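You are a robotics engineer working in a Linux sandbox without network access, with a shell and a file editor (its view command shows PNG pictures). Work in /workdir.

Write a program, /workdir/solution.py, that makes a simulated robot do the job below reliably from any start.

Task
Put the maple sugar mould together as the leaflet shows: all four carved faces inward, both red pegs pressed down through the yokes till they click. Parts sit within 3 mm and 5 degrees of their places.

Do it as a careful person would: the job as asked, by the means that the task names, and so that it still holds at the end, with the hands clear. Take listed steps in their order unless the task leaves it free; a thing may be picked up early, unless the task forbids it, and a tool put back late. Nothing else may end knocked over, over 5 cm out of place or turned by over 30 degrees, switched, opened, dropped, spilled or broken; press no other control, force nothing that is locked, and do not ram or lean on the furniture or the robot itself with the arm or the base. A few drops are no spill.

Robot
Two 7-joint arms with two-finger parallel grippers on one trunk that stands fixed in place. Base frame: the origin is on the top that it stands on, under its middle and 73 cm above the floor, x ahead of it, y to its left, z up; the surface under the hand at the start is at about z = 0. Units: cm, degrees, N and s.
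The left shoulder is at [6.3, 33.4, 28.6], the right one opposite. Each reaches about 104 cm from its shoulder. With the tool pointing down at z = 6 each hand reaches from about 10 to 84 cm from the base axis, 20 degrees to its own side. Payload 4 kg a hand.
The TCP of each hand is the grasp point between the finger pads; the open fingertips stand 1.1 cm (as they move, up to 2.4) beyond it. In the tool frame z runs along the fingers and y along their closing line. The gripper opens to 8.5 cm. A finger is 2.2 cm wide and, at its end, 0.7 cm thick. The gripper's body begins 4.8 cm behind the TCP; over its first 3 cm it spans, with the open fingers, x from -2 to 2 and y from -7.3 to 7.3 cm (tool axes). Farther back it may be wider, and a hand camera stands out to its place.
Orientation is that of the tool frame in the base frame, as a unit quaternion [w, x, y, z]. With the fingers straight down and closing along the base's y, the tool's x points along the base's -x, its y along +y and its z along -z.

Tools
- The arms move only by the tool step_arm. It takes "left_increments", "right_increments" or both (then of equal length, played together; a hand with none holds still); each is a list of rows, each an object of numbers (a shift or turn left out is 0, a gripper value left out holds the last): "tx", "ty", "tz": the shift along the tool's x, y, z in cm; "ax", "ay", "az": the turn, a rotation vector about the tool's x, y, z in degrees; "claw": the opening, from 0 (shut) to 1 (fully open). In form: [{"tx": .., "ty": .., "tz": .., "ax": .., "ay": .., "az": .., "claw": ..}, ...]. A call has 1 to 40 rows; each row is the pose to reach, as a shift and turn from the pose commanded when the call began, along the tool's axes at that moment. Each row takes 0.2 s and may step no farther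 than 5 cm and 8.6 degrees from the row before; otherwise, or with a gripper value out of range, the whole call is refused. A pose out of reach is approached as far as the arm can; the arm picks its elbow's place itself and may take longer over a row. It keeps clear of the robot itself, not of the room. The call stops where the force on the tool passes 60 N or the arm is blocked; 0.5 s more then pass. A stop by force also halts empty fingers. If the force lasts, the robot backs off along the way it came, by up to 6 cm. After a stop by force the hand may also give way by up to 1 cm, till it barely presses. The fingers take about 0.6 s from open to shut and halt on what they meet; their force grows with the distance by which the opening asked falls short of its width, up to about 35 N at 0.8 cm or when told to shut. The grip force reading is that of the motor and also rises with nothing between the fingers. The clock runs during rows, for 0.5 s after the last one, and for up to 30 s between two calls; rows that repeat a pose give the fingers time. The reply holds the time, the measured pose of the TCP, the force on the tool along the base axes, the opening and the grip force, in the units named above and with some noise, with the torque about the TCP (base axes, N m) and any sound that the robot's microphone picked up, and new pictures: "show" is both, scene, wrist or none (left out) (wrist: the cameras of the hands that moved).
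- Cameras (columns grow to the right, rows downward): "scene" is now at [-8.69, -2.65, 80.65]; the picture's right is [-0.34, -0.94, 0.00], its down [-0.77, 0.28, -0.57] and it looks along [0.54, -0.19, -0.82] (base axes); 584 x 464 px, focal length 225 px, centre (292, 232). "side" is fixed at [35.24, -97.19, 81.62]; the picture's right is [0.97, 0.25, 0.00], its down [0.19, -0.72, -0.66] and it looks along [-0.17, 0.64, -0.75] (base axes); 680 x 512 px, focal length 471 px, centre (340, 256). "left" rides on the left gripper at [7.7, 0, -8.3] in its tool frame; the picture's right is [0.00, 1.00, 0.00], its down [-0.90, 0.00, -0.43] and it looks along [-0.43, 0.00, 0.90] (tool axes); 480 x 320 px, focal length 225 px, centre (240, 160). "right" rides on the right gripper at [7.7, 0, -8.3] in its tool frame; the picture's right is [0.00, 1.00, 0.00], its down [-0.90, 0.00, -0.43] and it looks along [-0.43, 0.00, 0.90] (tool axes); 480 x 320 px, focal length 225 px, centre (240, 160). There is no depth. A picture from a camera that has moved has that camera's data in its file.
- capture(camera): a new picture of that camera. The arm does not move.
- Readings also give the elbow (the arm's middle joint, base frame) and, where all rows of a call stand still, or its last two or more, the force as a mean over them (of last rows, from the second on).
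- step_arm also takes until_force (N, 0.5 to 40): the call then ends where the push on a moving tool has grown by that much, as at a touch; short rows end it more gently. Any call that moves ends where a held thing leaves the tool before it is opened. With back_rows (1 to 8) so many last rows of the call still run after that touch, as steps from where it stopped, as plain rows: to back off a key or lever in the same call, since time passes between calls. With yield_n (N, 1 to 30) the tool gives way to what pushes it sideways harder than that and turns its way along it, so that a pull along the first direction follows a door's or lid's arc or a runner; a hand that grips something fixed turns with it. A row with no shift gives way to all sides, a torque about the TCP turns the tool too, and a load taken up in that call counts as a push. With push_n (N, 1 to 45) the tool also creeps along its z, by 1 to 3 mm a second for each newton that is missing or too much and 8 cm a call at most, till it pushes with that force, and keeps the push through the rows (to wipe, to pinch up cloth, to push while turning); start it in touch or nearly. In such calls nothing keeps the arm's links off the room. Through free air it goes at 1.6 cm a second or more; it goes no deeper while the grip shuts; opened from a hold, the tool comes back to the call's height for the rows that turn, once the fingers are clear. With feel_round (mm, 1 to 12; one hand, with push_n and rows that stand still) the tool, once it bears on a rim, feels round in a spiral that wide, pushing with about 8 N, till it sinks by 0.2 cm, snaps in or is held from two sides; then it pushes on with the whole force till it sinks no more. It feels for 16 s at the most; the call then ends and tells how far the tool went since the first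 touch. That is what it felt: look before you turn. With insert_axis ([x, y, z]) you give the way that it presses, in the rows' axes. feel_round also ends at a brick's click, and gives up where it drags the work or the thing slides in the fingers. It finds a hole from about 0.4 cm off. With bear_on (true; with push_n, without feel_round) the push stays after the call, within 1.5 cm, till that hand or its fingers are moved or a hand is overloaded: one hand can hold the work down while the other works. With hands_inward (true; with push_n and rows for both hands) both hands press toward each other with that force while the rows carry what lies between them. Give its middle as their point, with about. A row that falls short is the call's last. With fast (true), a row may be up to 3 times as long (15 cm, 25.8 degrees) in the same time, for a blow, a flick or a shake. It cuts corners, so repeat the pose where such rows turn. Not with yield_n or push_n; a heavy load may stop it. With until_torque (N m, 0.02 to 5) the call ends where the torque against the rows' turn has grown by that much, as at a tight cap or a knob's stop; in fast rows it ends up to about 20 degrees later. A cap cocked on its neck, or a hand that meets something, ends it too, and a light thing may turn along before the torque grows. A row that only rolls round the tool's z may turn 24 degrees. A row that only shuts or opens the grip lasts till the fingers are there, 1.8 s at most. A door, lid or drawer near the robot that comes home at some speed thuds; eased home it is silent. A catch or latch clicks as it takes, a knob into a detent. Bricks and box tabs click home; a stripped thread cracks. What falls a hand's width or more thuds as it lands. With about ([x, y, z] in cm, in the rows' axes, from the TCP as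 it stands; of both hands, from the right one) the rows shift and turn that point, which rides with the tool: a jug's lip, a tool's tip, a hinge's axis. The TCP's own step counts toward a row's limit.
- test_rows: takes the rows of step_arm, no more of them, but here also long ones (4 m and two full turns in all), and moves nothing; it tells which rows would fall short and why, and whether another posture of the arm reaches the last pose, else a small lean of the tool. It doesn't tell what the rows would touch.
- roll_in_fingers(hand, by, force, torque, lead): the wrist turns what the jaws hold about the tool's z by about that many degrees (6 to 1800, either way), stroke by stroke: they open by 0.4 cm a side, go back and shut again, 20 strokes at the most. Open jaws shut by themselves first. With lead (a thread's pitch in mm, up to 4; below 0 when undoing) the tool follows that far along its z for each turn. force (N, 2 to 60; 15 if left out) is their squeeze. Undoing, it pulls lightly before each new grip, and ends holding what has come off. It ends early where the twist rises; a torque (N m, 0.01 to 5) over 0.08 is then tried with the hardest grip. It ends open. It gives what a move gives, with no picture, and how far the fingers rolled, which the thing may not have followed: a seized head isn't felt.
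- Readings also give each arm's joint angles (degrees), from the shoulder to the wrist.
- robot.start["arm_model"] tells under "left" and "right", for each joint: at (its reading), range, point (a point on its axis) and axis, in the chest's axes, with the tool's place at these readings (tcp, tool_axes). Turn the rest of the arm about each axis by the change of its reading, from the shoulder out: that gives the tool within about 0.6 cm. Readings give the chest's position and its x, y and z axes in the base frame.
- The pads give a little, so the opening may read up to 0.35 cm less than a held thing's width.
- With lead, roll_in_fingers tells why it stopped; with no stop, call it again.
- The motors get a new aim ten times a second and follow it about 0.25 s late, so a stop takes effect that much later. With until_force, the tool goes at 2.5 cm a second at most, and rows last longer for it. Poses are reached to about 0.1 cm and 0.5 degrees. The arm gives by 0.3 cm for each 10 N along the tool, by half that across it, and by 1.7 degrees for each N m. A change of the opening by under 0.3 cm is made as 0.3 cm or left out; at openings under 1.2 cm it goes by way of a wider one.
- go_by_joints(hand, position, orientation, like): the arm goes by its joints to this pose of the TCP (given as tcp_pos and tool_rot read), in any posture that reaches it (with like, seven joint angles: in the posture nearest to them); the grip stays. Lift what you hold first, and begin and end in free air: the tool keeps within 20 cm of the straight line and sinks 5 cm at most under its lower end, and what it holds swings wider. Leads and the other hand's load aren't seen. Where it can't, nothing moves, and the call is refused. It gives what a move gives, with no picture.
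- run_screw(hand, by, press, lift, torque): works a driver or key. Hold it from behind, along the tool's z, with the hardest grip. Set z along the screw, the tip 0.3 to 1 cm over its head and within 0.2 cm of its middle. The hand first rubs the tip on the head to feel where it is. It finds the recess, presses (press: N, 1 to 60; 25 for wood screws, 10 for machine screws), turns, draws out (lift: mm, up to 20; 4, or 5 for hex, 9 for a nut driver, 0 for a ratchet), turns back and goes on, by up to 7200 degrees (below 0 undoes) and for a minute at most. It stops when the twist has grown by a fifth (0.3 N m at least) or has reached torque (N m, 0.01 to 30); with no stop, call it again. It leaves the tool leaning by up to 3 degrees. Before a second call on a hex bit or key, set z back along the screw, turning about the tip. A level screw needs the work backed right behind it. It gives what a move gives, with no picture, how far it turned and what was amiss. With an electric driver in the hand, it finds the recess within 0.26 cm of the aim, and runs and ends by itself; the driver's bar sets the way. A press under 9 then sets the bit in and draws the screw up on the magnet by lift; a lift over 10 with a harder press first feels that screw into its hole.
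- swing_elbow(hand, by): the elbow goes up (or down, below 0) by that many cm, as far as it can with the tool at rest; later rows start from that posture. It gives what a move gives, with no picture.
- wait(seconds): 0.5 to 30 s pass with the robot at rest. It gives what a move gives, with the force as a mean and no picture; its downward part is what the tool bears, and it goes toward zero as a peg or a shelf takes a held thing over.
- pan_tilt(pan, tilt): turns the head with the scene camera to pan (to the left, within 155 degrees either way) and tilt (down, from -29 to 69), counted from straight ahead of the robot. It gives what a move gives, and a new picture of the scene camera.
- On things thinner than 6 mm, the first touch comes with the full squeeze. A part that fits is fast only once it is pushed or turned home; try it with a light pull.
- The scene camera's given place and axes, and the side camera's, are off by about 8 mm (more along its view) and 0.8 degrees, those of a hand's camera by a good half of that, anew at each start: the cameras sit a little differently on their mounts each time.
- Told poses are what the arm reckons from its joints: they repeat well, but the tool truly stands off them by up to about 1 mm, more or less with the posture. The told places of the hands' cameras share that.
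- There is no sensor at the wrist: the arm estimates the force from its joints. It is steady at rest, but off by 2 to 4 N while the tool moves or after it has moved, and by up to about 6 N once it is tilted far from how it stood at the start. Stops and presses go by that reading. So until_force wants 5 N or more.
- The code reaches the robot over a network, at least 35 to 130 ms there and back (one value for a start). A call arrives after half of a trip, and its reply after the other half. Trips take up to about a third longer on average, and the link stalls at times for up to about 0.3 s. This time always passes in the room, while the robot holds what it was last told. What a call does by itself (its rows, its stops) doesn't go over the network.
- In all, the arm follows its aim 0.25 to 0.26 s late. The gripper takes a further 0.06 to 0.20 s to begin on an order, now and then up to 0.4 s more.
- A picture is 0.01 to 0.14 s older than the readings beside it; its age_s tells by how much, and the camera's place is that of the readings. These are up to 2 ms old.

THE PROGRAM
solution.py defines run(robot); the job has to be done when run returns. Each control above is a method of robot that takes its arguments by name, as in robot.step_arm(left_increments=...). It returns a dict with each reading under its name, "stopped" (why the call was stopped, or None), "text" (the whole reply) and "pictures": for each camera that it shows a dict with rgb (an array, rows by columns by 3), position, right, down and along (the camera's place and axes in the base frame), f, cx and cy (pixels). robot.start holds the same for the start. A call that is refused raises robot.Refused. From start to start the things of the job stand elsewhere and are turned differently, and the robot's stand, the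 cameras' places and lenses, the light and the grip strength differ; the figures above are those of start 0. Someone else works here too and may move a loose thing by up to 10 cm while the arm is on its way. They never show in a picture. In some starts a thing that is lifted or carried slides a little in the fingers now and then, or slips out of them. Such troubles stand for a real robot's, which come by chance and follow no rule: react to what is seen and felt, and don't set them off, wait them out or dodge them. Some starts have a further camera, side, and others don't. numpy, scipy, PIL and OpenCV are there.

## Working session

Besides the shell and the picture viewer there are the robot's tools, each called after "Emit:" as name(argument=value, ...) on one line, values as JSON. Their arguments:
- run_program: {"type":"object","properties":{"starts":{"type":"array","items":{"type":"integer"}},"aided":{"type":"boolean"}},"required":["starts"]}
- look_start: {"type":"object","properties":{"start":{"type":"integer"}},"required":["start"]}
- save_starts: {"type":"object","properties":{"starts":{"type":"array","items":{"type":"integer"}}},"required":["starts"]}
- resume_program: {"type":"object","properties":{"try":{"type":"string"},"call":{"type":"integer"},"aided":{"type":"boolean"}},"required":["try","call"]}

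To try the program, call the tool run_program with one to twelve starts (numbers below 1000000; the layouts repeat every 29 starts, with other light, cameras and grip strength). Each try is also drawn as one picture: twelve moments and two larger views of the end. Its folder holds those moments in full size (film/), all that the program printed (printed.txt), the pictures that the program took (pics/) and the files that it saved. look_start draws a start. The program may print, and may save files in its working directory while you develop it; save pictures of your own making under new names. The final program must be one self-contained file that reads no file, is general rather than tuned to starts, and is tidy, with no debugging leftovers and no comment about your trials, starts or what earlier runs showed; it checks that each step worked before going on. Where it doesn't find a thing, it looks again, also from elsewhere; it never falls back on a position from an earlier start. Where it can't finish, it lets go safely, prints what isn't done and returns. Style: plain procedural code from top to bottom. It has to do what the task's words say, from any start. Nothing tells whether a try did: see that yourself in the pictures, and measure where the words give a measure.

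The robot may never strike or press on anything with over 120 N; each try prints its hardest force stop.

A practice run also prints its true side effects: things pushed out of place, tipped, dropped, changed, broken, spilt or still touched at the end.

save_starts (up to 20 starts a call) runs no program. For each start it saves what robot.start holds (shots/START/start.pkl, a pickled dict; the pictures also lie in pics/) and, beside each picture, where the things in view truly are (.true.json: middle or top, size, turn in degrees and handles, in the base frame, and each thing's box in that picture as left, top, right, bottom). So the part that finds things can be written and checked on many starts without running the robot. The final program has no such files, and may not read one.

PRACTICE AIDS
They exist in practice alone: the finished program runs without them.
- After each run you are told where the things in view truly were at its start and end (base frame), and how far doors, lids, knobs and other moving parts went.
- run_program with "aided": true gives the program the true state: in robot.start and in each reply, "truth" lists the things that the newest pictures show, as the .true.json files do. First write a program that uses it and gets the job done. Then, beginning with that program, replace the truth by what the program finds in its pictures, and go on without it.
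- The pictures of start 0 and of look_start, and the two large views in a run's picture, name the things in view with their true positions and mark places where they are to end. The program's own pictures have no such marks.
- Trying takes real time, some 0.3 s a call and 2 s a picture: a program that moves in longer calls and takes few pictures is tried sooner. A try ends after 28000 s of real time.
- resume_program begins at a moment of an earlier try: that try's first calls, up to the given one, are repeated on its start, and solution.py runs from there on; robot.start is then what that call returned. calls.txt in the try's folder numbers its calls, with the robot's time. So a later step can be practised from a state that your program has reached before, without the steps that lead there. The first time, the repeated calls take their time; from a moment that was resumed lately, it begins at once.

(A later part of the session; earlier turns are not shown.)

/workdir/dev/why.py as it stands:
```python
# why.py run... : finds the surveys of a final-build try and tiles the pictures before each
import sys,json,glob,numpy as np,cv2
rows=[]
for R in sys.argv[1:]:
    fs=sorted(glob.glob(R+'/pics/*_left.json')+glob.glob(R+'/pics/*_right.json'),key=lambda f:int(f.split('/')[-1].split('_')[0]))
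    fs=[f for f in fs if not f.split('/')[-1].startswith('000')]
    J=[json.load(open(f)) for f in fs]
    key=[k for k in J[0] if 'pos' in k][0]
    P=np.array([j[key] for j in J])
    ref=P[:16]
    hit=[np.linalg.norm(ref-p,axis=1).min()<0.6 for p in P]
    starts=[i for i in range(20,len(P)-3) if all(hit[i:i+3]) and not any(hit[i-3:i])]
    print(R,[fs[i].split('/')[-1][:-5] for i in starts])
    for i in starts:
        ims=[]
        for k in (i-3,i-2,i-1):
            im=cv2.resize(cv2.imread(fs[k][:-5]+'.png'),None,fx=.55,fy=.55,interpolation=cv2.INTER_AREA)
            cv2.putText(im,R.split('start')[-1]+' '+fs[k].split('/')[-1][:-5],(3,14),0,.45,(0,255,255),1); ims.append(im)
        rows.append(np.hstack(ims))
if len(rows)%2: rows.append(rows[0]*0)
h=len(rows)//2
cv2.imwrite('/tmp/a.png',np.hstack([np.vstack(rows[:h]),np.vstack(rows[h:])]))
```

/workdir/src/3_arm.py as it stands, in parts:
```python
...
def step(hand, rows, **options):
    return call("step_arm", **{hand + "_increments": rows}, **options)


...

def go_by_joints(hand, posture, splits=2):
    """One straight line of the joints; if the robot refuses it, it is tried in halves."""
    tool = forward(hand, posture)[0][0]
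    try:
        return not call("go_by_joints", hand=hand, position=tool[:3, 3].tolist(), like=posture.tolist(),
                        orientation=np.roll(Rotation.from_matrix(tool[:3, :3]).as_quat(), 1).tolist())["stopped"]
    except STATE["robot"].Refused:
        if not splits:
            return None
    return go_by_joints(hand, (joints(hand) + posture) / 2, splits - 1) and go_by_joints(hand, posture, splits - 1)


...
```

View /tmp/a.png

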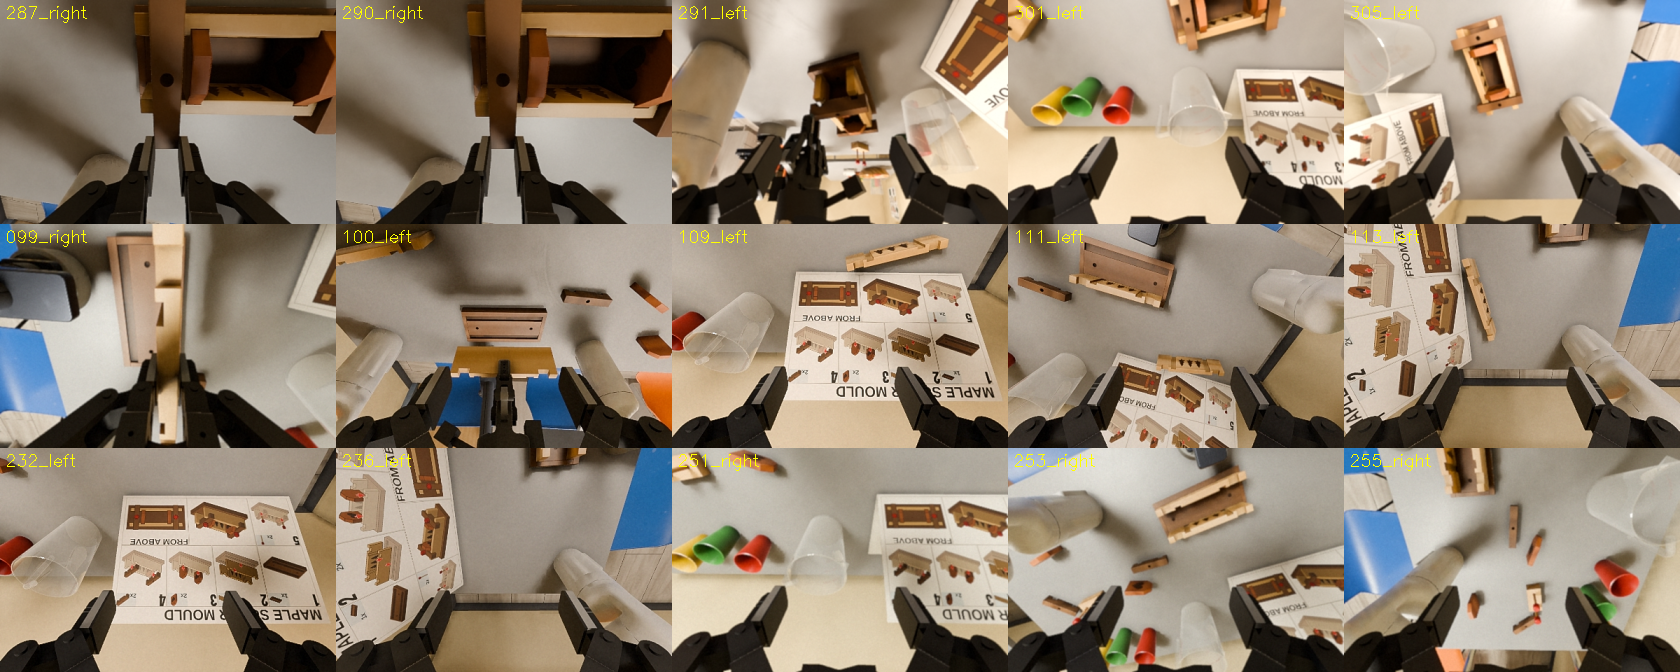

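Emit:
run_program(starts=[290,291,292,293,294,295,296,298,299,300,301,302])

```text
start 290: the program ran to its end; ended at 1229 s after 464 calls; force stops 0; side effects: none; picture: runs/033_start290/film.png
truly, at the start (base frame, cm): mould base middle [14.7, -8.2, 1.1], turned 91.0 degrees; mould side middle [28.0, 20.1, 3.3], turned -97.0 degrees; mould end middle [17.8, -39.2, 3.9], turned -125.0 degrees; notched yoke middle [40.9, -65.6, 1.5], turned -73.0 degrees; mould side middle [34.7, 16.8, 3.3], turned -79.0 degrees; mould end middle [26.5, -40.7, 3.9], turned -89.0 degrees; notched yoke middle [33.3, -27.0, 1.5], turned 26.0 degrees; locking peg middle [36.0, -49.4, 5.3], turned 99.0 degrees; locking peg middle [36.7, -54.3, 5.3], turned 99.0 degrees; plastic tumbler middle [54.0, -53.0, 5.3], turned 90.0 degrees; plastic tumbler middle [51.0, -44.0, 5.3], turned 90.0 degrees; water pitcher middle [51.2, -17.1, 9.5], turned 120.0 degrees; peg block middle [36.3, -51.8, 1.6], turned -81.0 degrees; leaflet middle [51.2, 18.9, 13.3], turned -98.0 degrees; plastic tumbler middle [54.0, -35.0, 5.3], turned 90.0 degrees
truly, at the end (base frame, cm): mould base middle [14.7, -8.3, 1.1], turned 90.0 degrees; mould side middle [18.1, -8.2, 4.7], turned -90.0 degrees; mould end middle [14.7, -13.2, 6.1], turned 180.0 degrees; notched yoke middle [14.8, -0.7, 7.5], turned -90.0 degrees; mould side middle [11.3, -8.2, 4.7], turned 90.0 degrees; mould end middle [14.7, -3.3, 6.1], turned 0.0 degrees; notched yoke middle [14.7, -15.7, 7.5], turned 90.0 degrees; locking peg middle [14.8, -0.7, 6.1], turned 89.0 degrees; locking peg middle [14.7, -15.6, 6.1], turned -91.0 degrees; cubby 11 door middle [17.9, 77.1, 37.8], turned to 0.0 degrees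 (shut 0.0, open 95.0); cubby 12 door middle [47.9, 77.1, 37.8], turned to 0.0 degrees (shut 0.0, open 95.0); peg block middle [36.3, -51.8, 1.6], turned -81.0 degrees; plastic tumbler middle [51.0, -44.0, 5.3], turned 90.0 degrees; plastic tumbler middle [54.0, -53.0, 5.3], turned 90.0 degrees; plastic tumbler middle [54.0, -35.0, 5.3], turned 90.0 degrees; cubby 7 door middle [17.9, 77.1, 67.8], turned to 0.0 degrees (shut 0.0, open 95.0)
truly, parts that move: cubby 12 door turns from 0 (shut) to 95 (open) degrees: 0 at the start, 0 to 0 on the way, 0 at the end; cubby 11 door turns from 0 (shut) to 95 (open) degrees: 0 at the start, 0 to 0 on the way, 0 at the end; cubby 7 door turns from 0 (shut) to 95 (open) degrees: 0 at the start, 0 to 0 on the way, 0 at the end
The mould is together.

start 291: the program ran to its end; ended at 1383 s after 518 calls; force stops 0; side effects: none; picture: runs/033_start291/film.png
truly, at the start (base frame, cm): mould base middle [22.2, 14.3, 1.1], turned -32.0 degrees; mould side middle [20.3, 36.8, 3.3], turned -80.0 degrees; mould end middle [10.6, -3.0, 3.9], turned -63.0 degrees; notched yoke middle [3.0, -21.8, 1.5], turned 74.0 degrees; mould side middle [32.5, 44.6, 3.3], turned -88.0 degrees; mould end middle [24.2, -24.9, 3.9], turned -97.0 degrees; notched yoke middle [19.5, -39.7, 1.5], turned 93.0 degrees; locking peg middle [33.3, -27.5, 5.3], turned 84.0 degrees; locking peg middle [32.7, -32.5, 5.3], turned 84.0 degrees; plastic tumbler middle [49.0, -28.0, 5.3], turned 90.0 degrees; plastic tumbler middle [46.0, -19.0, 5.3], turned 90.0 degrees; plastic tumbler middle [49.0, -10.0, 5.3], turned 90.0 degrees; water pitcher middle [46.2, 7.9, 9.5], turned 120.0 degrees; peg block middle [33.0, -30.0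, 1.6], turned -96.0 degrees; leaflet middle [49.7, 43.9, 13.3], turned -95.0 degrees
truly, at the end (base frame, cm): mould base middle [22.1, 14.3, 1.1], turned -32.0 degrees; mould side middle [23.8, 17.2, 4.7], turned -32.0 degrees; mould end middle [26.3, 11.6, 6.1], turned -122.0 degrees; notched yoke middle [28.4, 10.3, 7.5], turned 148.0 degrees; mould side middle [20.2, 11.4, 4.7], turned 148.0 degrees; mould end middle [17.8, 16.9, 6.1], turned 58.0 degrees; notched yoke middle [15.6, 18.3, 7.5], turned -32.0 degrees; locking peg middle [28.4, 10.3, 6.1], turned 149.0 degrees; locking peg middle [15.7, 18.2, 6.1], turned 149.0 degrees; leaflet middle [49.7, 43.9, 13.3], turned -95.0 degrees; peg block middle [33.0, -30.0, 1.6], turned -96.0 degrees; plastic tumbler middle [49.0, -28.0, 5.3], turned 90.0 degrees
The mould is together.

start 292: the program ran to its end; ended at 913 s after 383 calls; force stops 0; side effects: none; picture: runs/033_start292/film.png
truly, at the start (base frame, cm): mould base middle [17.9, 5.0, 1.1], turned -109.0 degrees; mould side middle [18.5, 34.6, 3.3], turned -84.0 degrees; mould end middle [20.2, -23.6, 3.9], turned -116.0 degrees; notched yoke middle [29.9, -14.4, 1.5], turned 52.0 degrees; mould side middle [24.5, 37.9, 3.3], turned -92.0 degrees; mould end middle [17.8, -35.5, 3.9], turned -94.0 degrees; notched yoke middle [10.3, -21.5, 1.5], turned 132.0 degrees; locking peg middle [30.0, -26.7, 5.3], turned 97.0 degrees; locking peg middle [30.6, -31.7, 5.3], turned 97.0 degrees; plastic tumbler middle [46.0, -29.0, 5.3], turned 90.0 degrees; plastic tumbler middle [49.0, -20.0, 5.3], turned 90.0 degrees; plastic tumbler middle [49.0, -38.0, 5.3], turned 90.0 degrees; water pitcher middle [46.2, -2.1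, 9.5], turned 120.0 degrees; peg block middle [30.3, -29.2, 1.6], turned -83.0 degrees; leaflet middle [46.9, 35.7, 13.3], turned -96.0 degrees
truly, at the end (base frame, cm): mould base middle [17.9, 5.0, 1.1], turned -109.0 degrees; mould side middle [21.1, 3.9, 4.7], turned -109.0 degrees; mould end middle [16.3, 0.3, 6.1], turned 161.0 degrees; notched yoke middle [15.4, -2.0, 7.5], turned 71.0 degrees; mould side middle [14.7, 6.2, 4.7], turned 71.0 degrees; mould end middle [19.6, 9.7, 6.1], turned -19.0 degrees; notched yoke middle [20.4, 12.1, 7.5], turned 71.0 degrees; locking peg middle [20.4, 12.0, 6.1], turned 71.0 degrees; locking peg middle [15.4, -2.0, 6.1], turned -50.0 degrees; leaflet middle [46.9, 35.7, 13.3], turned -96.0 degrees; plastic tumbler middle [49.0, -38.0, 5.3], turned 90.0 degrees; peg block middle [30.3, -29.2, 1.6], turned -83.0 degrees; plastic tumbler middle [46.0, -29.0, 5.3], turned 90.0 degrees; cubby 12 door middle [42.9, 92.1, 37.8], turned to 0.0 degrees (shut 0.0, open 95.0)
truly, parts that move: cubby 11 door turns from 0 (shut) to 95 (open) degrees: 0 at the start, 0 to 0 on the way, 0 at the end; cubby 12 door turns from 0 (shut) to 95 (open) degrees: 0 at the start, 0 to 0 on the way, 0 at the end
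The mould is together.

start 293: the program ran to its end; ended at 1137 s after 449 calls; force stops 0; side effects: none; picture: runs/033_start293/film.png
truly, at the start (base frame, cm): mould base middle [19.5, -17.8, 1.1], turned 157.0 degrees; mould side middle [26.2, 10.1, 3.3], turned -71.0 degrees; mould end middle [30.4, -33.5, 3.9], turned -65.0 degrees; notched yoke middle [15.3, -53.6, 1.5], turned -84.0 degrees; mould side middle [35.8, 18.6, 3.3], turned -102.0 degrees; mould end middle [17.9, -38.6, 3.9], turned -115.0 degrees; notched yoke middle [30.1, -51.0, 1.5], turned -20.0 degrees; locking peg middle [37.5, -48.2, 5.3], turned 92.0 degrees; locking peg middle [37.7, -53.2, 5.3], turned 92.0 degrees; water pitcher middle [51.2, -17.1, 9.5], turned 120.0 degrees; plastic tumbler middle [54.0, -53.0, 5.3], turned 90.0 degrees; plastic tumbler middle [51.0, -44.0, 5.3], turned 90.0 degrees; peg block middle [37.6, -50.7, 1.6], turned -88.0 degrees; plastic tumbler middle [54.0, -35.0, 5.3], turned 90.0 degrees; leaflet middle [51.2, 20.1, 13.3], turned -86.0 degrees
truly, at the end (base frame, cm): mould base middle [19.4, -17.8, 1.1], turned 157.0 degrees; mould side middle [20.8, -14.7, 4.7], turned -23.0 degrees; mould end middle [14.9, -15.8, 6.1], turned 67.0 degrees; notched yoke middle [12.6, -14.8, 7.5], turned -23.0 degrees; mould side middle [18.1, -21.0, 4.7], turned 157.0 degrees; mould end middle [24.0, -19.8, 6.1], turned -113.0 degrees; notched yoke middle [26.3, -20.8, 7.5], turned 157.0 degrees; locking peg middle [26.3, -20.8, 6.1], turned 157.0 degrees; locking peg middle [12.6, -14.8, 6.1], turned -53.0 degrees; cubby 11 door middle [17.9, 77.1, 37.8], turned to 0.0 degrees (shut 0.0, open 95.0); cubby 12 door middle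 [47.9, 77.1, 37.8], turned to 0.0 degrees (shut 0.0, open 95.0); peg block middle [37.6, -50.7, 1.6], turned -88.0 degrees; plastic tumbler middle [51.0, -44.0, 5.3], turned 90.0 degrees; plastic tumbler middle [54.0, -53.0, 5.3], turned 90.0 degrees; plastic tumbler middle [54.0, -35.0, 5.3], turned 90.0 degrees; cubby 7 door middle [17.9, 77.1, 67.8], turned to 0.0 degrees (shut 0.0, open 95.0)
truly, parts that move: cubby 12 door turns from 0 (shut) to 95 (open) degrees: 0 at the start, 0 to 0 on the way, 0 at the end; cubby 11 door turns from 0 (shut) to 95 (open) degrees: 0 at the start, 0 to 0 on the way, 0 at the end; cubby 7 door turns from 0 (shut) to 95 (open) degrees: 0 at the start, 0 to 0 on the way, 0 at the end
The mould is together.

start 294: the program ran to its end; ended at 983 s after 392 calls; force stops 0; side effects: none; picture: runs/033_start294/film.png
truly, at the start (base frame, cm): mould base middle [33.4, 11.8, 1.1], turned -86.0 degrees; mould side middle [26.4, 34.6, 3.3], turned -72.0 degrees; mould end middle [12.7, -16.4, 3.9], turned -111.0 degrees; notched yoke middle [21.5, 6.7, 1.5], turned 149.0 degrees; mould side middle [36.6, 41.6, 3.3], turned -99.0 degrees; mould end middle [26.7, -20.6, 3.9], turned -89.0 degrees; notched yoke middle [19.5, -27.9, 1.5], turned 43.0 degrees; locking peg middle [42.0, -22.7, 5.3], turned 60.0 degrees; locking peg middle [39.5, -27.0, 5.3], turned 60.0 degrees; water pitcher middle [51.2, 2.9, 9.5], turned 120.0 degrees; plastic tumbler middle [51.0, -24.0, 5.3], turned 90.0 degrees; plastic tumbler middle [54.0, -15.0, 5.3], turned 90.0 degrees; peg block middle [40.8, -24.8, 1.6], turned -120.0 degrees; plastic tumbler middle [54.0, -33.0, 5.3], turned 90.0 degrees; leaflet middle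 [53.6, 40.5, 13.3], turned -86.0 degrees
truly, at the end (base frame, cm): mould base middle [33.4, 11.9, 1.1], turned -86.0 degrees; mould side middle [29.9, 11.6, 4.7], turned 94.0 degrees; mould end middle [33.0, 16.9, 6.1], turned 4.0 degrees; notched yoke middle [32.8, 19.3, 7.5], turned -86.0 degrees; mould side middle [36.7, 12.1, 4.7], turned -86.0 degrees; mould end middle [33.7, 6.9, 6.1], turned -176.0 degrees; notched yoke middle [33.8, 4.3, 7.5], turned -86.0 degrees; locking peg middle [32.8, 19.3, 6.1], turned 105.0 degrees; locking peg middle [33.8, 4.4, 6.1], turned 94.0 degrees; leaflet middle [53.6, 40.5, 13.3], turned -86.0 degrees; plastic tumbler middle [54.0, -33.0, 5.3], turned 90.0 degrees; peg block middle [40.8, -24.8, 1.6], turned -120.0 degrees; plastic tumbler middle [51.0, -24.0, 5.3], turned 90.0 degrees
The mould is together.

start 295: the program ran to its end; ended at 900 s after 386 calls; force stops 0; side effects: none; picture: runs/033_start295/film.png
truly, at the start (base frame, cm): mould base middle [20.2, 8.0, 1.1], turned -89.0 degrees; mould side middle [23.1, 36.4, 3.3], turned -102.0 degrees; mould end middle [25.9, -17.9, 3.9], turned -119.0 degrees; notched yoke middle [18.6, -35.1, 1.5], turned 128.0 degrees; mould side middle [28.7, 34.0, 3.3], turned -89.0 degrees; mould end middle [30.1, -26.1, 3.9], turned -93.0 degrees; notched yoke middle [10.3, -22.4, 1.5], turned -45.0 degrees; locking peg middle [33.3, -38.6, 5.3], turned 92.0 degrees; locking peg middle [33.4, -43.6, 5.3], turned 92.0 degrees; plastic tumbler middle [49.0, -38.0, 5.3], turned 90.0 degrees; water pitcher middle [46.2, -2.1, 9.5], turned 120.0 degrees; plastic tumbler middle [46.0, -29.0, 5.3], turned 90.0 degrees; plastic tumbler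 middle [49.0, -20.0, 5.3], turned 90.0 degrees; peg block middle [33.4, -41.1, 1.6], turned -88.0 degrees; leaflet middle [44.4, 33.9, 13.3], turned -99.0 degrees
truly, at the end (base frame, cm): mould base middle [20.2, 7.8, 1.1], turned -90.0 degrees; mould side middle [16.8, 7.8, 4.7], turned 90.0 degrees; mould end middle [20.2, 12.8, 6.1], turned 0.0 degrees; notched yoke middle [20.2, 15.3, 7.5], turned 90.0 degrees; mould side middle [23.6, 7.8, 4.7], turned -90.0 degrees; mould end middle [20.2, 2.8, 6.1], turned -180.0 degrees; notched yoke middle [20.2, 0.4, 7.5], turned -90.0 degrees; locking peg middle [20.2, 0.3, 6.1], turned -90.0 degrees; locking peg middle [20.1, 15.2, 6.1], turned -90.0 degrees; leaflet middle [44.4, 33.9, 13.3], turned -99.0 degrees; peg block middle [33.3, -41.1, 1.6], turned -88.0 degrees; plastic tumbler middle [49.0, -38.0, 5.3], turned 90.0 degrees; plastic tumbler middle [46.0, -29.0, 5.3], turned 90.0 degrees; cubby 12 door middle [42.9, 92.1, 37.8], turned to 0.0 degrees (shut 0.0, open 95.0)
truly, parts that move: cubby 11 door turns from 0 (shut) to 95 (open) degrees: 0 at the start, 0 to 0 on the way, 0 at the end; cubby 12 door turns from 0 (shut) to 95 (open) degrees: 0 at the start, 0 to 0 on the way, 0 at the end
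The mould is together.

start 296: the program ran to its end; ended at 2269 s after 764 calls; force stops 1, the hardest at 60 N; side effects: none; picture: runs/033_start296/film.png
truly, at the start (base frame, cm): mould base middle [21.6, 23.4, 1.1], turned -90.0 degrees; mould side middle [10.0, 52.7, 3.3], turned -110.0 degrees; mould end middle [17.0, -2.2, 3.9], turned -73.0 degrees; notched yoke middle [30.7, 3.3, 1.5], turned -96.0 degrees; mould side middle [34.0, 48.8, 3.3], turned -90.0 degrees; mould end middle [9.2, -12.8, 3.9], turned -117.0 degrees; notched yoke middle [27.5, -28.6, 1.5], turned 110.0 degrees; locking peg middle [32.8, -16.3, 5.3], turned 89.0 degrees; locking peg middle [32.7, -21.3, 5.3], turned 89.0 degrees; leaflet middle [49.6, 52.1, 13.3], turned -88.0 degrees; plastic tumbler middle [46.0, -9.0, 5.3], turned 90.0 degrees; water pitcher middle [46.2, 17.9, 9.5], turned 120.0 degrees; plastic tumbler middle [49.0, -18.0, 5.3], turned 90.0 degrees; plastic tumbler middle [49.0, 0.0, 5.3], turned 90.0 degrees; peg block middle [32.8, -18.8, 1.6], turned -91.0 degrees
truly, at the end (base frame, cm): mould base middle [21.4, 23.4, 1.1], turned -90.0 degrees; mould side middle [18.0, 23.4, 4.7], turned 90.0 degrees; mould end middle [21.4, 28.4, 6.1], turned 0.0 degrees; notched yoke middle [21.4, 30.8, 7.5], turned -90.0 degrees; mould side middle [24.8, 23.4, 4.7], turned -90.0 degrees; mould end middle [21.4, 18.4, 6.1], turned -180.0 degrees; notched yoke middle [21.5, 15.9, 7.5], turned -90.0 degrees; locking peg middle [21.4, 15.9, 6.1], turned -90.0 degrees; locking peg middle [21.4, 30.9, 6.1], turned 76.0 degrees; leaflet middle [49.6, 52.1, 13.3], turned -88.0 degrees; water pitcher middle [46.2, 17.9, 9.5], turned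 120.0 degrees
The mould is together.

start 298: the program ran to its end; ended at 932 s after 389 calls; force stops 0; side effects: none; picture: runs/033_start298/film.png
truly, at the start (base frame, cm): mould base middle [15.7, 10.6, 1.1], turned -87.0 degrees; mould side middle [21.9, 34.3, 3.3], turned -75.0 degrees; mould end middle [23.3, -20.6, 3.9], turned -113.0 degrees; notched yoke middle [18.6, -12.7, 1.5], turned -106.0 degrees; mould side middle [36.5, 30.4, 3.3], turned -59.0 degrees; mould end middle [27.9, -27.7, 3.9], turned -90.0 degrees; notched yoke middle [36.5, -20.8, 1.5], turned -144.0 degrees; locking peg middle [36.7, -30.9, 5.3], turned 74.0 degrees; locking peg middle [35.3, -35.7, 5.3], turned 74.0 degrees; plastic tumbler middle [51.0, -29.0, 5.3], turned 90.0 degrees; water pitcher middle [51.2, -2.1, 9.5], turned 120.0 degrees; plastic tumbler middle [54.0, -38.0, 5.3], turned 90.0 degrees; plastic tumbler middle [54.0, -20.0, 5.3], turned 90.0 degrees; peg block middle [36.0, -33.3, 1.6], turned -106.0 degrees; leaflet middle [55.5, 34.8, 13.3], turned -86.0 degrees
truly, at the end (base frame, cm): mould base middle [15.7, 10.6, 1.1], turned -88.0 degrees; mould side middle [12.4, 10.5, 4.7], turned 92.0 degrees; mould end middle [15.5, 15.6, 6.1], turned 2.0 degrees; notched yoke middle [16.0, 3.2, 7.5], turned -88.0 degrees; mould side middle [19.2, 10.8, 4.7], turned -88.0 degrees; mould end middle [15.9, 5.6, 6.1], turned -178.0 degrees; notched yoke middle [15.5, 18.1, 7.5], turned -88.0 degrees; locking peg middle [16.0, 3.1, 6.1], turned 92.0 degrees; locking peg middle [15.5, 18.0, 6.1], turned 92.0 degrees; peg block middle [36.0, -33.3, 1.6], turned -106.0 degrees; leaflet middle [55.5, 34.8, 13.3], turned -86.0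 degrees; plastic tumbler middle [54.0, -38.0, 5.3], turned 90.0 degrees; plastic tumbler middle [51.0, -29.0, 5.3], turned 90.0 degrees; cubby 11 door middle [17.9, 92.1, 37.8], turned to 0.0 degrees (shut 0.0, open 95.0)
truly, parts that move: cubby 11 door turns from 0 (shut) to 95 (open) degrees: 0 at the start, 0 to 0 on the way, 0 at the end
The mould is together.

start 299: the program ran to its end; ended at 5397 s after 1552 calls; force stops 0; side effects: none; picture: runs/033_start299/film.png
truly, at the start (base frame, cm): mould base middle [16.3, -14.8, 1.1], turned 14.0 degrees; mould side middle [21.2, 12.1, 3.3], turned -68.0 degrees; mould end middle [19.2, -37.1, 3.9], turned -115.0 degrees; notched yoke middle [4.4, -51.5, 1.5], turned -158.0 degrees; mould side middle [29.7, 17.2, 3.3], turned -100.0 degrees; mould end middle [32.4, -40.2, 3.9], turned -89.0 degrees; notched yoke middle [19.0, -61.8, 1.5], turned -164.0 degrees; locking peg middle [35.9, -48.2, 5.3], turned 63.0 degrees; locking peg middle [33.6, -52.7, 5.3], turned 63.0 degrees; plastic tumbler middle [46.0, -49.0, 5.3], turned 90.0 degrees; water pitcher middle [46.2, -22.1, 9.5], turned 120.0 degrees; plastic tumbler middle [49.0, -40.0, 5.3], turned 90.0 degrees; leaflet middle [49.6, 16.5, 13.3], turned -84.0 degrees; plastic tumbler middle [49.0, -58.0, 5.3], turned 90.0 degrees; peg block middle [34.8, -50.4, 1.6], turned -117.0 degrees
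truly, at the end (base frame, cm): mould base middle [16.3, -14.9, 1.1], turned 13.0 degrees; mould side middle [17.1, -18.2, 4.7], turned -167.0 degrees; mould end middle [21.2, -13.8, 6.1], turned -77.0 degrees; notched yoke middle [23.6, -13.3, 7.5], turned -167.0 degrees; mould side middle [15.6, -11.6, 4.7], turned 13.0 degrees; mould end middle [11.5, -16.1, 6.1], turned 103.0 degrees; notched yoke middle [38.4, -23.6, 1.0], turned 30.0 degrees; locking peg middle [35.9, -48.2, 5.3], turned 63.0 degrees; locking peg middle [33.6, -52.7, 5.3], turned 63.0 degrees; cubby 12 door middle [42.9, 72.1, 37.8], turned to 0.0 degrees (shut 0.0, open 95.0); cubby 11 door middle [12.9, 72.1, 37.8], turned to 0.0 degrees (shut 0.0, open 95.0); peg block middle [34.8, -50.4, 1.6], turned -117.0 degrees; plastic tumbler middle [46.0, -49.0, 5.3], turned 90.0 degrees; plastic tumbler middle [49.0, -58.0, 5.3], turned 90.0 degrees; plastic tumbler middle [49.0, -40.0, 5.3], turned 90.0 degrees; water pitcher middle [46.2, -22.1, 9.5], turned 120.0 degrees
truly, parts that move: cubby 12 door turns from 0 (shut) to 95 (open) degrees: 0 at the start, 0 to 0 on the way, 0 at the end; cubby 11 door turns from 0 (shut) to 95 (open) degrees: 0 at the start, 0 to 0 on the way, 0 at the end
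Not done: 1 of the 2 yokes not in place.
Not done: 2 of the 2 pegs not in place.

start 300: the program ran to its end; ended at 1174 s after 446 calls; force stops 0; side effects: none; picture: runs/033_start300/film.png
truly, at the start (base frame, cm): mould base middle [22.5, 17.7, 1.1], turned -166.0 degrees; mould side middle [23.6, 40.9, 3.3], turned -90.0 degrees; mould end middle [12.2, -17.6, 3.9], turned -122.0 degrees; notched yoke middle [19.4, -6.0, 1.5], turned 89.0 degrees; mould side middle [33.3, 40.8, 3.3], turned -122.0 degrees; mould end middle [16.3, -25.3, 3.9], turned -65.0 degrees; notched yoke middle [21.1, -45.0, 1.5], turned -128.0 degrees; locking peg middle [33.9, -23.4, 5.3], turned 90.0 degrees; locking peg middle [33.9, -28.4, 5.3], turned 90.0 degrees; plastic tumbler middle [51.0, -24.0, 5.3], turned 90.0 degrees; plastic tumbler middle [54.0, -33.0, 5.3], turned 90.0 degrees; plastic tumbler middle [54.0, -15.0, 5.3], turned 90.0 degrees; water pitcher middle [51.2, 2.9, 9.5], turned 120.0 degrees; peg block middle [33.9, -25.9, 1.6], turned -90.0 degrees; leaflet middle [54.7, 39.5, 13.3], turned -97.0 degrees
truly, at the end (base frame, cm): mould base middle [22.5, 17.6, 1.1], turned -166.0 degrees; mould side middle [21.7, 20.9, 4.7], turned 14.0 degrees; mould end middle [27.4, 18.8, 6.1], turned -76.0 degrees; notched yoke middle [29.8, 19.3, 7.5], turned 14.0 degrees; mould side middle [23.4, 14.3, 4.7], turned -166.0 degrees; mould end middle [17.6, 16.4, 6.1], turned 104.0 degrees; notched yoke middle [15.3, 15.8, 7.5], turned -166.0 degrees; locking peg middle [15.3, 15.7, 6.1], turned 14.0 degrees; locking peg middle [29.8, 19.4, 6.1], turned 14.0 degrees; leaflet middle [54.7, 39.5, 13.3], turned -97.0 degrees; peg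 block middle [33.9, -25.9, 1.6], turned -90.0 degrees; plastic tumbler middle [54.0, -33.0, 5.3], turned 90.0 degrees; plastic tumbler middle [51.0, -24.0, 5.3], turned 90.0 degrees
The mould is together.

start 301: the program ran to its end; ended at 2363 s after 819 calls; force stops 0; side effects: none; picture: runs/033_start301/film.png
truly, at the start (base frame, cm): mould base middle [15.0, 4.2, 1.1], turned -86.0 degrees; mould side middle [28.0, 20.4, 3.3], turned -89.0 degrees; mould end middle [31.9, -25.4, 3.9], turned -118.0 degrees; notched yoke middle [41.5, -59.8, 1.5], turned -72.0 degrees; mould side middle [39.4, 4.7, 3.3], turned -68.0 degrees; mould end middle [27.2, -44.5, 3.9], turned -87.0 degrees; notched yoke middle [24.4, -14.1, 1.5], turned 5.0 degrees; locking peg middle [36.3, -38.2, 5.3], turned 109.0 degrees; locking peg middle [37.9, -42.9, 5.3], turned 109.0 degrees; water pitcher middle [51.2, -17.1, 9.5], turned 120.0 degrees; plastic tumbler middle [51.0, -44.0, 5.3], turned 90.0 degrees; plastic tumbler middle [54.0, -35.0, 5.3], turned 90.0 degrees; peg block middle [37.1, -40.5, 1.6], turned -71.0 degrees; leaflet middle [56.2, 16.8, 13.3], turned -89.0 degrees; plastic tumbler middle [54.0, -53.0, 5.3], turned 90.0 degrees
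truly, at the end (base frame, cm): mould base middle [15.0, 4.3, 1.1], turned -86.0 degrees; mould side middle [18.4, 4.5, 4.7], turned -86.0 degrees; mould end middle [15.4, -0.7, 6.1], turned -176.0 degrees; notched yoke middle [14.4, 11.7, 7.5], turned 94.0 degrees; mould side middle [11.6, 4.0, 4.7], turned 94.0 degrees; mould end middle [14.6, 9.3, 6.1], turned 4.0 degrees; notched yoke middle [15.5, -3.2, 7.5], turned 94.0 degrees; locking peg middle [14.4, 11.7, 6.1], turned 104.0 degrees; locking peg middle [15.5, -3.2, 6.1], turned 108.0 degrees; cubby 11 door middle [17.9, 77.1, 37.8], turned to 0.0 degrees (shut 0.0, open 95.0); cubby 12 door middle [47.9, 77.1, 37.8], turned to 0.0 degrees (shut 0.0, open 95.0); peg block middle [37.0, -40.7, 1.6], turned -74.0 degrees; plastic tumbler middle [51.0, -44.0, 5.3], turned 90.0 degrees; plastic tumbler middle [54.0, -53.0, 5.3], turned 90.0 degrees; plastic tumbler middle [54.0, -35.0, 5.3], turned 90.0 degrees; cubby 7 door middle [17.9, 77.1, 67.8], turned to 0.0 degrees (shut 0.0, open 95.0)
truly, parts that move: cubby 12 door turns from 0 (shut) to 95 (open) degrees: 0 at the start, 0 to 0 on the way, 0 at the end; cubby 11 door turns from 0 (shut) to 95 (open) degrees: 0 at the start, 0 to 0 on the way, 0 at the end; cubby 7 door turns from 0 (shut) to 95 (open) degrees: 0 at the start, 0 to 0 on the way, 0 at the end
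The mould is together.

start 302: the program ran to its end; ended at 941 s after 416 calls; force stops 0; side effects: none; picture: runs/033_start302/film.png
truly, at the start (base frame, cm): mould base middle [14.8, -9.7, 1.1], turned 82.0 degrees; mould side middle [16.5, 15.1, 3.3], turned -64.0 degrees; mould end middle [16.1, -31.8, 3.9], turned -119.0 degrees; notched yoke middle [30.4, -32.7, 1.5], turned -89.0 degrees; mould side middle [25.5, 16.2, 3.3], turned -98.0 degrees; mould end middle [13.4, -47.7, 3.9], turned -121.0 degrees; notched yoke middle [38.0, -42.2, 1.5], turned 3.0 degrees; locking peg middle [30.4, -50.6, 5.3], turned 86.0 degrees; locking peg middle [30.1, -55.6, 5.3], turned 86.0 degrees; water pitcher middle [51.2, -17.1, 9.5], turned 120.0 degrees; plastic tumbler middle [54.0, -53.0, 5.3], turned 90.0 degrees; peg block middle [30.2, -53.1, 1.6], turned -94.0 degrees; plastic tumbler middle [51.0, -44.0, 5.3], turned 90.0 degrees; plastic tumbler middle [54.0, -35.0, 5.3], turned 90.0 degrees; leaflet middle [49.2, 22.0, 13.3], turned -91.0 degrees
truly, at the end (base frame, cm): mould base middle [14.8, -9.5, 1.1], turned 81.0 degrees; mould side middle [11.4, -8.9, 4.7], turned 81.0 degrees; mould end middle [14.0, -14.5, 6.1], turned 171.0 degrees; notched yoke middle [13.6, -16.9, 7.5], turned 81.0 degrees; mould side middle [18.1, -10.0, 4.7], turned -99.0 degrees; mould end middle [15.6, -4.6, 6.1], turned -9.0 degrees; notched yoke middle [16.0, -2.1, 7.5], turned -99.0 degrees; locking peg middle [16.0, -2.1, 6.1], turned 81.0 degrees; locking peg middle [13.6, -16.8, 6.1], turned -99.0 degrees; cubby 11 door middle [17.9, 77.1, 37.8], turned to 0.0 degrees (shut 0.0, open 95.0); cubby 12 door middle [47.9, 77.1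, 37.8], turned to 0.0 degrees (shut 0.0, open 95.0); peg block middle [30.2, -53.1, 1.6], turned -94.0 degrees; plastic tumbler middle [51.0, -44.0, 5.3], turned 90.0 degrees; plastic tumbler middle [54.0, -53.0, 5.3], turned 90.0 degrees; plastic tumbler middle [54.0, -35.0, 5.3], turned 90.0 degrees; leaflet middle [49.2, 22.0, 13.3], turned -91.0 degrees
truly, parts that move: cubby 12 door turns from 0 (shut) to 95 (open) degrees: 0 at the start, 0 to 0 on the way, 0 at the end; cubby 11 door turns from 0 (shut) to 95 (open) degrees: 0 at the start, 0 to 0 on the way, 0 at the end; cubby 7 door turns from 0 (shut) to 95 (open) degrees: 0 at the start, 0 to 0 on the way, 0 at the end
The mould is together.
```

View /workdir/runs/033_start299/film.png

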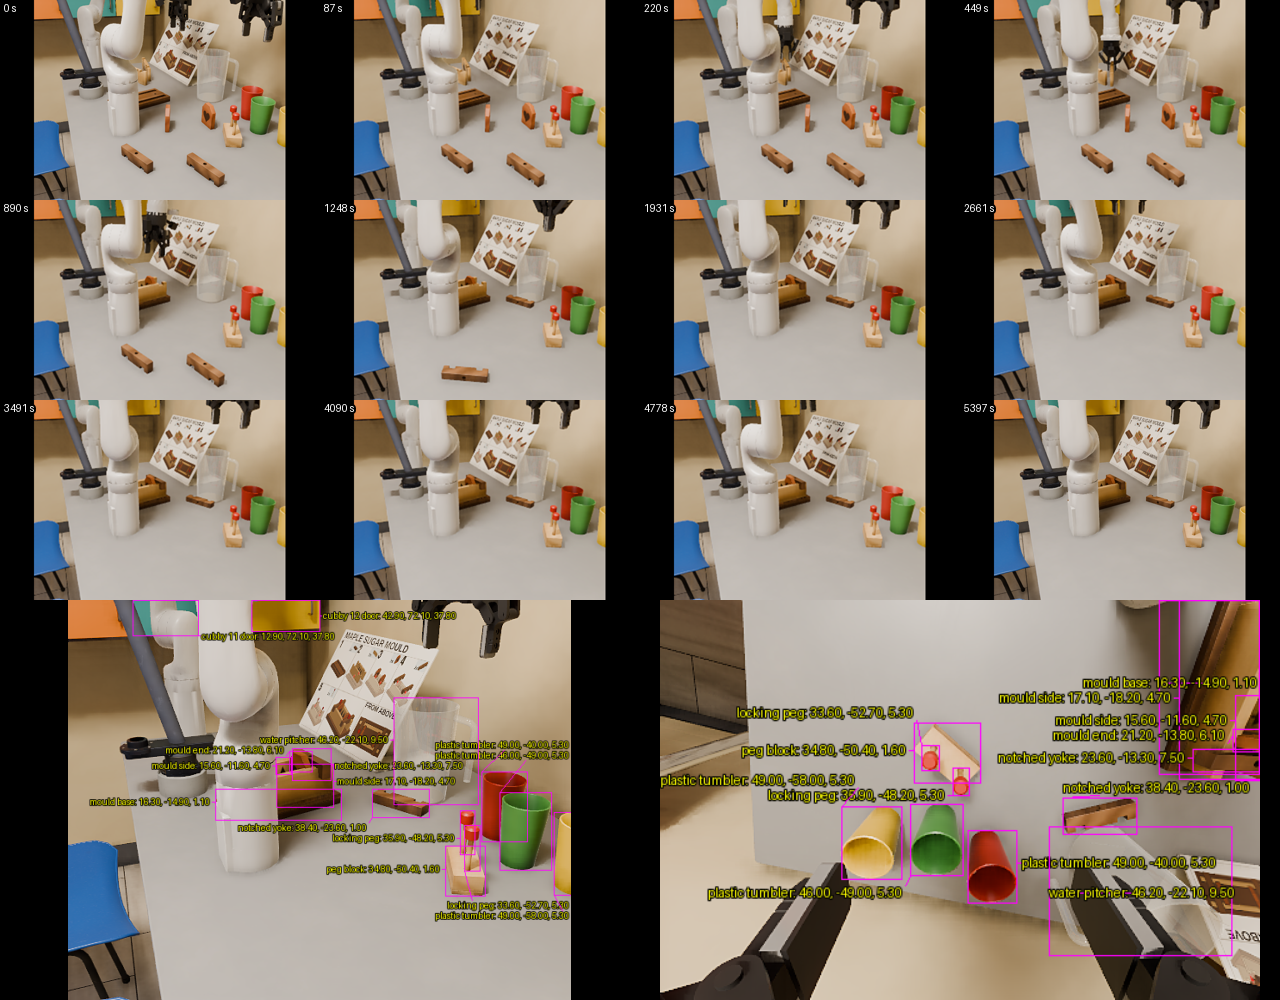

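```bash
cd /workdir && python3 dev/why.py runs/033_start299 && cp /tmp/a.png /tmp/b.png
```

```text
runs/033_start299 ['105_left', '309_left', '386_left', '470_left', '606_left', '674_left', '740_left', '801_left', '868_left', '929_left', '989_left', '1053_left', '1113_left', '1175_left', '1241_left', '1310_left', '1384_left', '1441_left', '1505_left', '1570_left']
```

```bash
cd /workdir/runs/033_start299 && ls pics/*.png | xargs -n1 basename | sort -n | awk -F_ '$1>=596 && $1<=745' | tr '\n' ' '; echo; awk '$1>=560 && $1<=700' calls.txt | tr '\n' ';' | sed 's/go_by_joints/g/g; s/capture/c/g; s/step_arm/S/g' | cut -c1-2600; ls /workdir/dev; cat pics/606_left.json
```

```text
596_left.png 600_left.png 601_right.png 606_left.png 608_left.png 610_left.png 612_left.png 614_left.png 616_left.png 618_left.png 620_left.png 624_right.png 626_right.png 628_right.png 630_right.png 633_right.png 635_right.png 637_right.png 639_right.png 643_left.png 645_left.png 647_left.png 652_right.png 655_right.png 658_right.png 663_right.png 670_right.png 674_left.png 676_left.png 678_left.png 680_left.png 682_left.png 685_left.png 687_left.png 689_left.png 692_right.png 694_right.png 696_right.png 698_right.png 700_right.png 702_right.png 704_right.png 706_right.png 710_left.png 713_left.png 716_left.png 722_right.png 725_right.png 728_right.png 731_right.png 736_right.png 740_left.png 742_left.png 744_left.png 
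560 1700.3 s c;561 1701.6 s g;562 1715.5 s g;563 1717.3 s S;564 1717.4 s c;565 1720.1 s g;566 1720.2 s c;567 1722.9 s g;568 1723.0 s c;569 1729.2 s g;570 1729.3 s c;571 1734.1 s g;572 1734.2 s c;573 1744.2 s g;574 1744.3 s c;575 1749.5 s g;576 1749.6 s c;577 1754.2 s g;578 1754.4 s c;579 1761.3 s g;580 1764.5 s g;581 1767.6 s g;582 1767.7 s c;583 1779.2 s g;584 1779.3 s c;585 1786.1 s g;586 1786.2 s c;587 1789.3 s g;588 1792.4 s g;589 1798.5 s g;590 1804.5 s g;591 1804.6 s c;592 1806.0 s g;593 1814.2 s g;594 1814.4 s c;595 1815.8 s g;596 1819.8 s g;597 1819.9 s c;598 1821.3 s g;599 1827.5 s g;600 1829.9 s g;601 1830.0 s c;602 1831.4 s g;603 1832.8 s g;604 1838.6 s g;605 1842.3 s g;606 1846.0 s g;607 1848.3 s g;608 1848.5 s c;609 1880.2 s g;610 1890.4 s g;611 1904.3 s g;612 1904.4 s c;613 1907.2 s g;614 1907.3 s c;615 1910.1 s g;616 1910.2 s c;617 1916.3 s g;618 1916.5 s c;619 1921.3 s g;620 1921.4 s c;621 1931.3 s g;622 1931.4 s c;623 1936.7 s g;624 1936.8 s c;625 1941.3 s g;626 1941.4 s c;627 1942.7 s g;628 1956.7 s g;629 1956.8 s c;630 1959.6 s g;631 1959.7 s c;632 1962.4 s g;633 1962.5 s c;634 1968.7 s g;635 1968.8 s c;636 1973.6 s g;637 1973.7 s c;638 1983.7 s g;639 1983.8 s c;640 1989.0 s g;641 1989.1 s c;642 1993.7 s g;643 1993.8 s c;644 2002.0 s g;645 2005.8 s g;646 2009.3 s g;647 2009.4 s c;648 2010.3 s g;649 2021.4 s g;650 2021.5 s c;651 2022.5 s g;652 2029.1 s g;653 2029.2 s c;654 2032.3 s g;655 2035.4 s g;656 2041.0 s g;657 2046.6 s g;658 2046.7 s c;659 2048.1 s g;660 2055.0 s g;661 2055.1 s c;662 2056.6 s g;663 2060.5 s g;664 2060.6 s c;665 2062.1 s g;666 2069.4 s g;667 2069.5 s c;668 2070.9 s g;669 2082.4 s g;670 2084.6 s g;671 2087.3 s g;672 2087.4 s c;673 2088.8 s g;674 2121.5 s g;675 2135.4 s g;676 2135.5 s c;677 2138.2 s g;678 2138.3 s c;679 2141.0 s g;680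 2141.1 s c;681 2147.2 s g;682 2147.3 s c;683 2152.1 s g;684 2152.2 s c;685 2162.1 s g;686 2162.2 s c;687 2167.5 s g;688 2167.6 s c;689 2172.1 s g;690 2172.2 s c;691 2173.6 s g;692 2187.4 s g;693 2187.5 s c;694 2190.3 s g;695 2190.4 s c;696 2193.1 s g;697 2193.2 s c;698 2199.3 s g;699 2199.4 s c;700 2204.3 s g;
build.sh
case.py
devtail.py
drops.py
e1.py
e2.py
e3.py
e4.py
ed.py
ev.sh
ev2.sh
evalt.py
fa.sh
fake.py
fall.py
fallen.py
fb.py
final.py
flip.py
i.py
kin.py
kin2.py
lg.sh
lib0.py
lst.py
lying.py
m1.png
m2.png
m3.png
m4.png
meas.pkl
meas.py
mkcases.py
mont.py
odd.py
off.py
offset.py
ov.py
pl.py
replay.py
resume.py
see.py
stats.py
strip.py
tile.py
tum.py
why.py
ys.py
{"position": [26.44, 10.01, 41.05], "right": [0.0001, 1.0, -0.0023], "down": [0.7605, 0.0014, 0.6493], "along": [0.6493, -0.0018, -0.7605], "f": 224.7, "cx": 240.0, "cy": 160.0, "age_s": 0.029}
```

```bash
cd /workdir && sed -n 322,368p src/5_look.py; cat dev/final.py
```

```text
    """From where to where along y there surely is table: as far as the arms' columns and the things stand on it."""
    ys = [STATE["arm"][hand]["shoulder"][1] + side * COLUMN for hand in HANDS for side in (-1, 1)]
    for thing in STATE["things"]:
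        if thing["match"] > 0.6:
            ys += list(apply(thing["pose"], SHAPES[thing["kind"]]["skin"])[:, 1])
    return min(ys), max(ys)


def take_stock(views):
    """Brings all that is known into line with these pictures."""
    first = not STATE["spots"]
    refind_mould(views)
    for thing in loose_ones(*LOOSE, *BYSTANDERS):
        forget([thing])
        again = fitted(views, thing["kind"], thing["pose"], STANDING)
        if again["count"] <= SEEN or again["match"] > (0.15 if thing["kind"] == "pitcher" else 0.4):
            STATE["things"].append(again if again["count"] > SEEN else thing)
    for kind, count in BYSTANDERS.items():
        if len(of_kind(kind)) < count:
            STATE["things"] += search(views, kind, BACK_ROW, wanted=count - len(of_kind(kind)))
    for kind in LOOSE:
        refind_loose(views, kind)
        fit(views, [(thing, NUDGED) for thing in loose_ones("base", *LOOSE)], calibrate=first)
    refind_pegs(views)
    if first:
        STATE["breadth"] = known_breadth()
    for kind in PLACES:
        for part, place in itertools.product(loose_ones(kind), free_places(kind)):
            if is_seated(kind, part["pose"], place):
                part["pose"] = nearest_twin(part["pose"], base_pose() @ place)
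                if kind not in CARVED or carving_votes(views, part)[1] < 0.2:
                    part.update(place=place, faced=True)


def is_all_found():
    """Tells whether all parts are known, and the fallen ones surely."""
    doubtful = [part for part in loose_ones("side", "end", "yoke") if is_fallen(part) and part["match"] < 0.7]
    return not doubtful and all(len(of_kind(kind)) == 2 for kind in PLACES)


def find_everything():
    """Looks over the table, then closely at the base and at what has fallen; tells whether there is a base."""
    views = survey()
    if not of_kind("base"):
        base = find_base(views)
        if base is None:
            return False
import ast,glob,re,sys,builtins
src=''.join(open(f).read() for f in sorted(glob.glob('/workdir/src/*.py')))
lines=src.split('\n'); drop=set()
def is_note(n): return isinstance(n,ast.Expr) and isinstance(n.value,ast.Call) and getattr(n.value.func,'id','')=='note'
for n in ast.walk(ast.parse(src)):
    if is_note(n) or isinstance(n,ast.If) and not n.orelse and all(map(is_note,n.body)): drop|=set(range(n.lineno-1,n.end_lineno))
out='\n'.join(l for i,l in enumerate(lines) if i not in drop).replace('STOP_AFTER','MOST_FAILURES')
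out=re.sub(r'\n+(# -{20,} [^\n]*\n)',r'\n\n\n\1',out)
out=re.sub(r'(# -{20,} [^\n]*\n)\n\n+',r'\1\n',out).rstrip()+'\n'
assert 'note(' not in out
open(sys.argv[1] if len(sys.argv)>1 else '/tmp/final.py','w').write(out)
tree=ast.parse(out)
for i,l in enumerate(out.split('\n'),1):
    if len(l)>120: print('long',i,len(l),l.strip()[:60])
    if l!=l.rstrip(): print('trailing',i)
loads={n.id for n in ast.walk(tree) if isinstance(n,ast.Name) and isinstance(n.ctx,ast.Load)}
top=set()
for n in tree.body:
    if isinstance(n,ast.FunctionDef): top.add(n.name)
    elif isinstance(n,ast.Assign): top|={m.id for t in n.targets for m in ast.walk(t) if isinstance(m,ast.Name)}
    elif isinstance(n,(ast.Import,ast.ImportFrom)): top|={a.asname or a.name for a in n.names}
print('unused top',top-loads-{'run'})
for f in ast.walk(tree):
    if isinstance(f,ast.FunctionDef):
        st={n.id for n in ast.walk(f) if isinstance(n,ast.Name) and isinstance(n.ctx,ast.Store)}|{a.arg for m in ast.walk(f) if isinstance(m,ast.arguments) for a in m.args+m.kwonlyargs+[x for x in (m.vararg,m.kwarg) if x]}|{m.name for m in ast.walk(f) if isinstance(m,(ast.FunctionDef,ast.ExceptHandler)) and m is not f and m.name}
        ld={n.id for n in ast.walk(f) if isinstance(n,ast.Name) and isinstance(n.ctx,ast.Load)}
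        if st-ld-{'_'}: print('unused in',f.name,st-ld-{'_'})
        if f in tree.body:
            if ld-st-top-set(dir(builtins)): print('undefined in',f.name,ld-st-top-set(dir(builtins)))
            if st&top: print('shadow in',f.name,st&top)
print(len(out.split('\n')),'lines')
```

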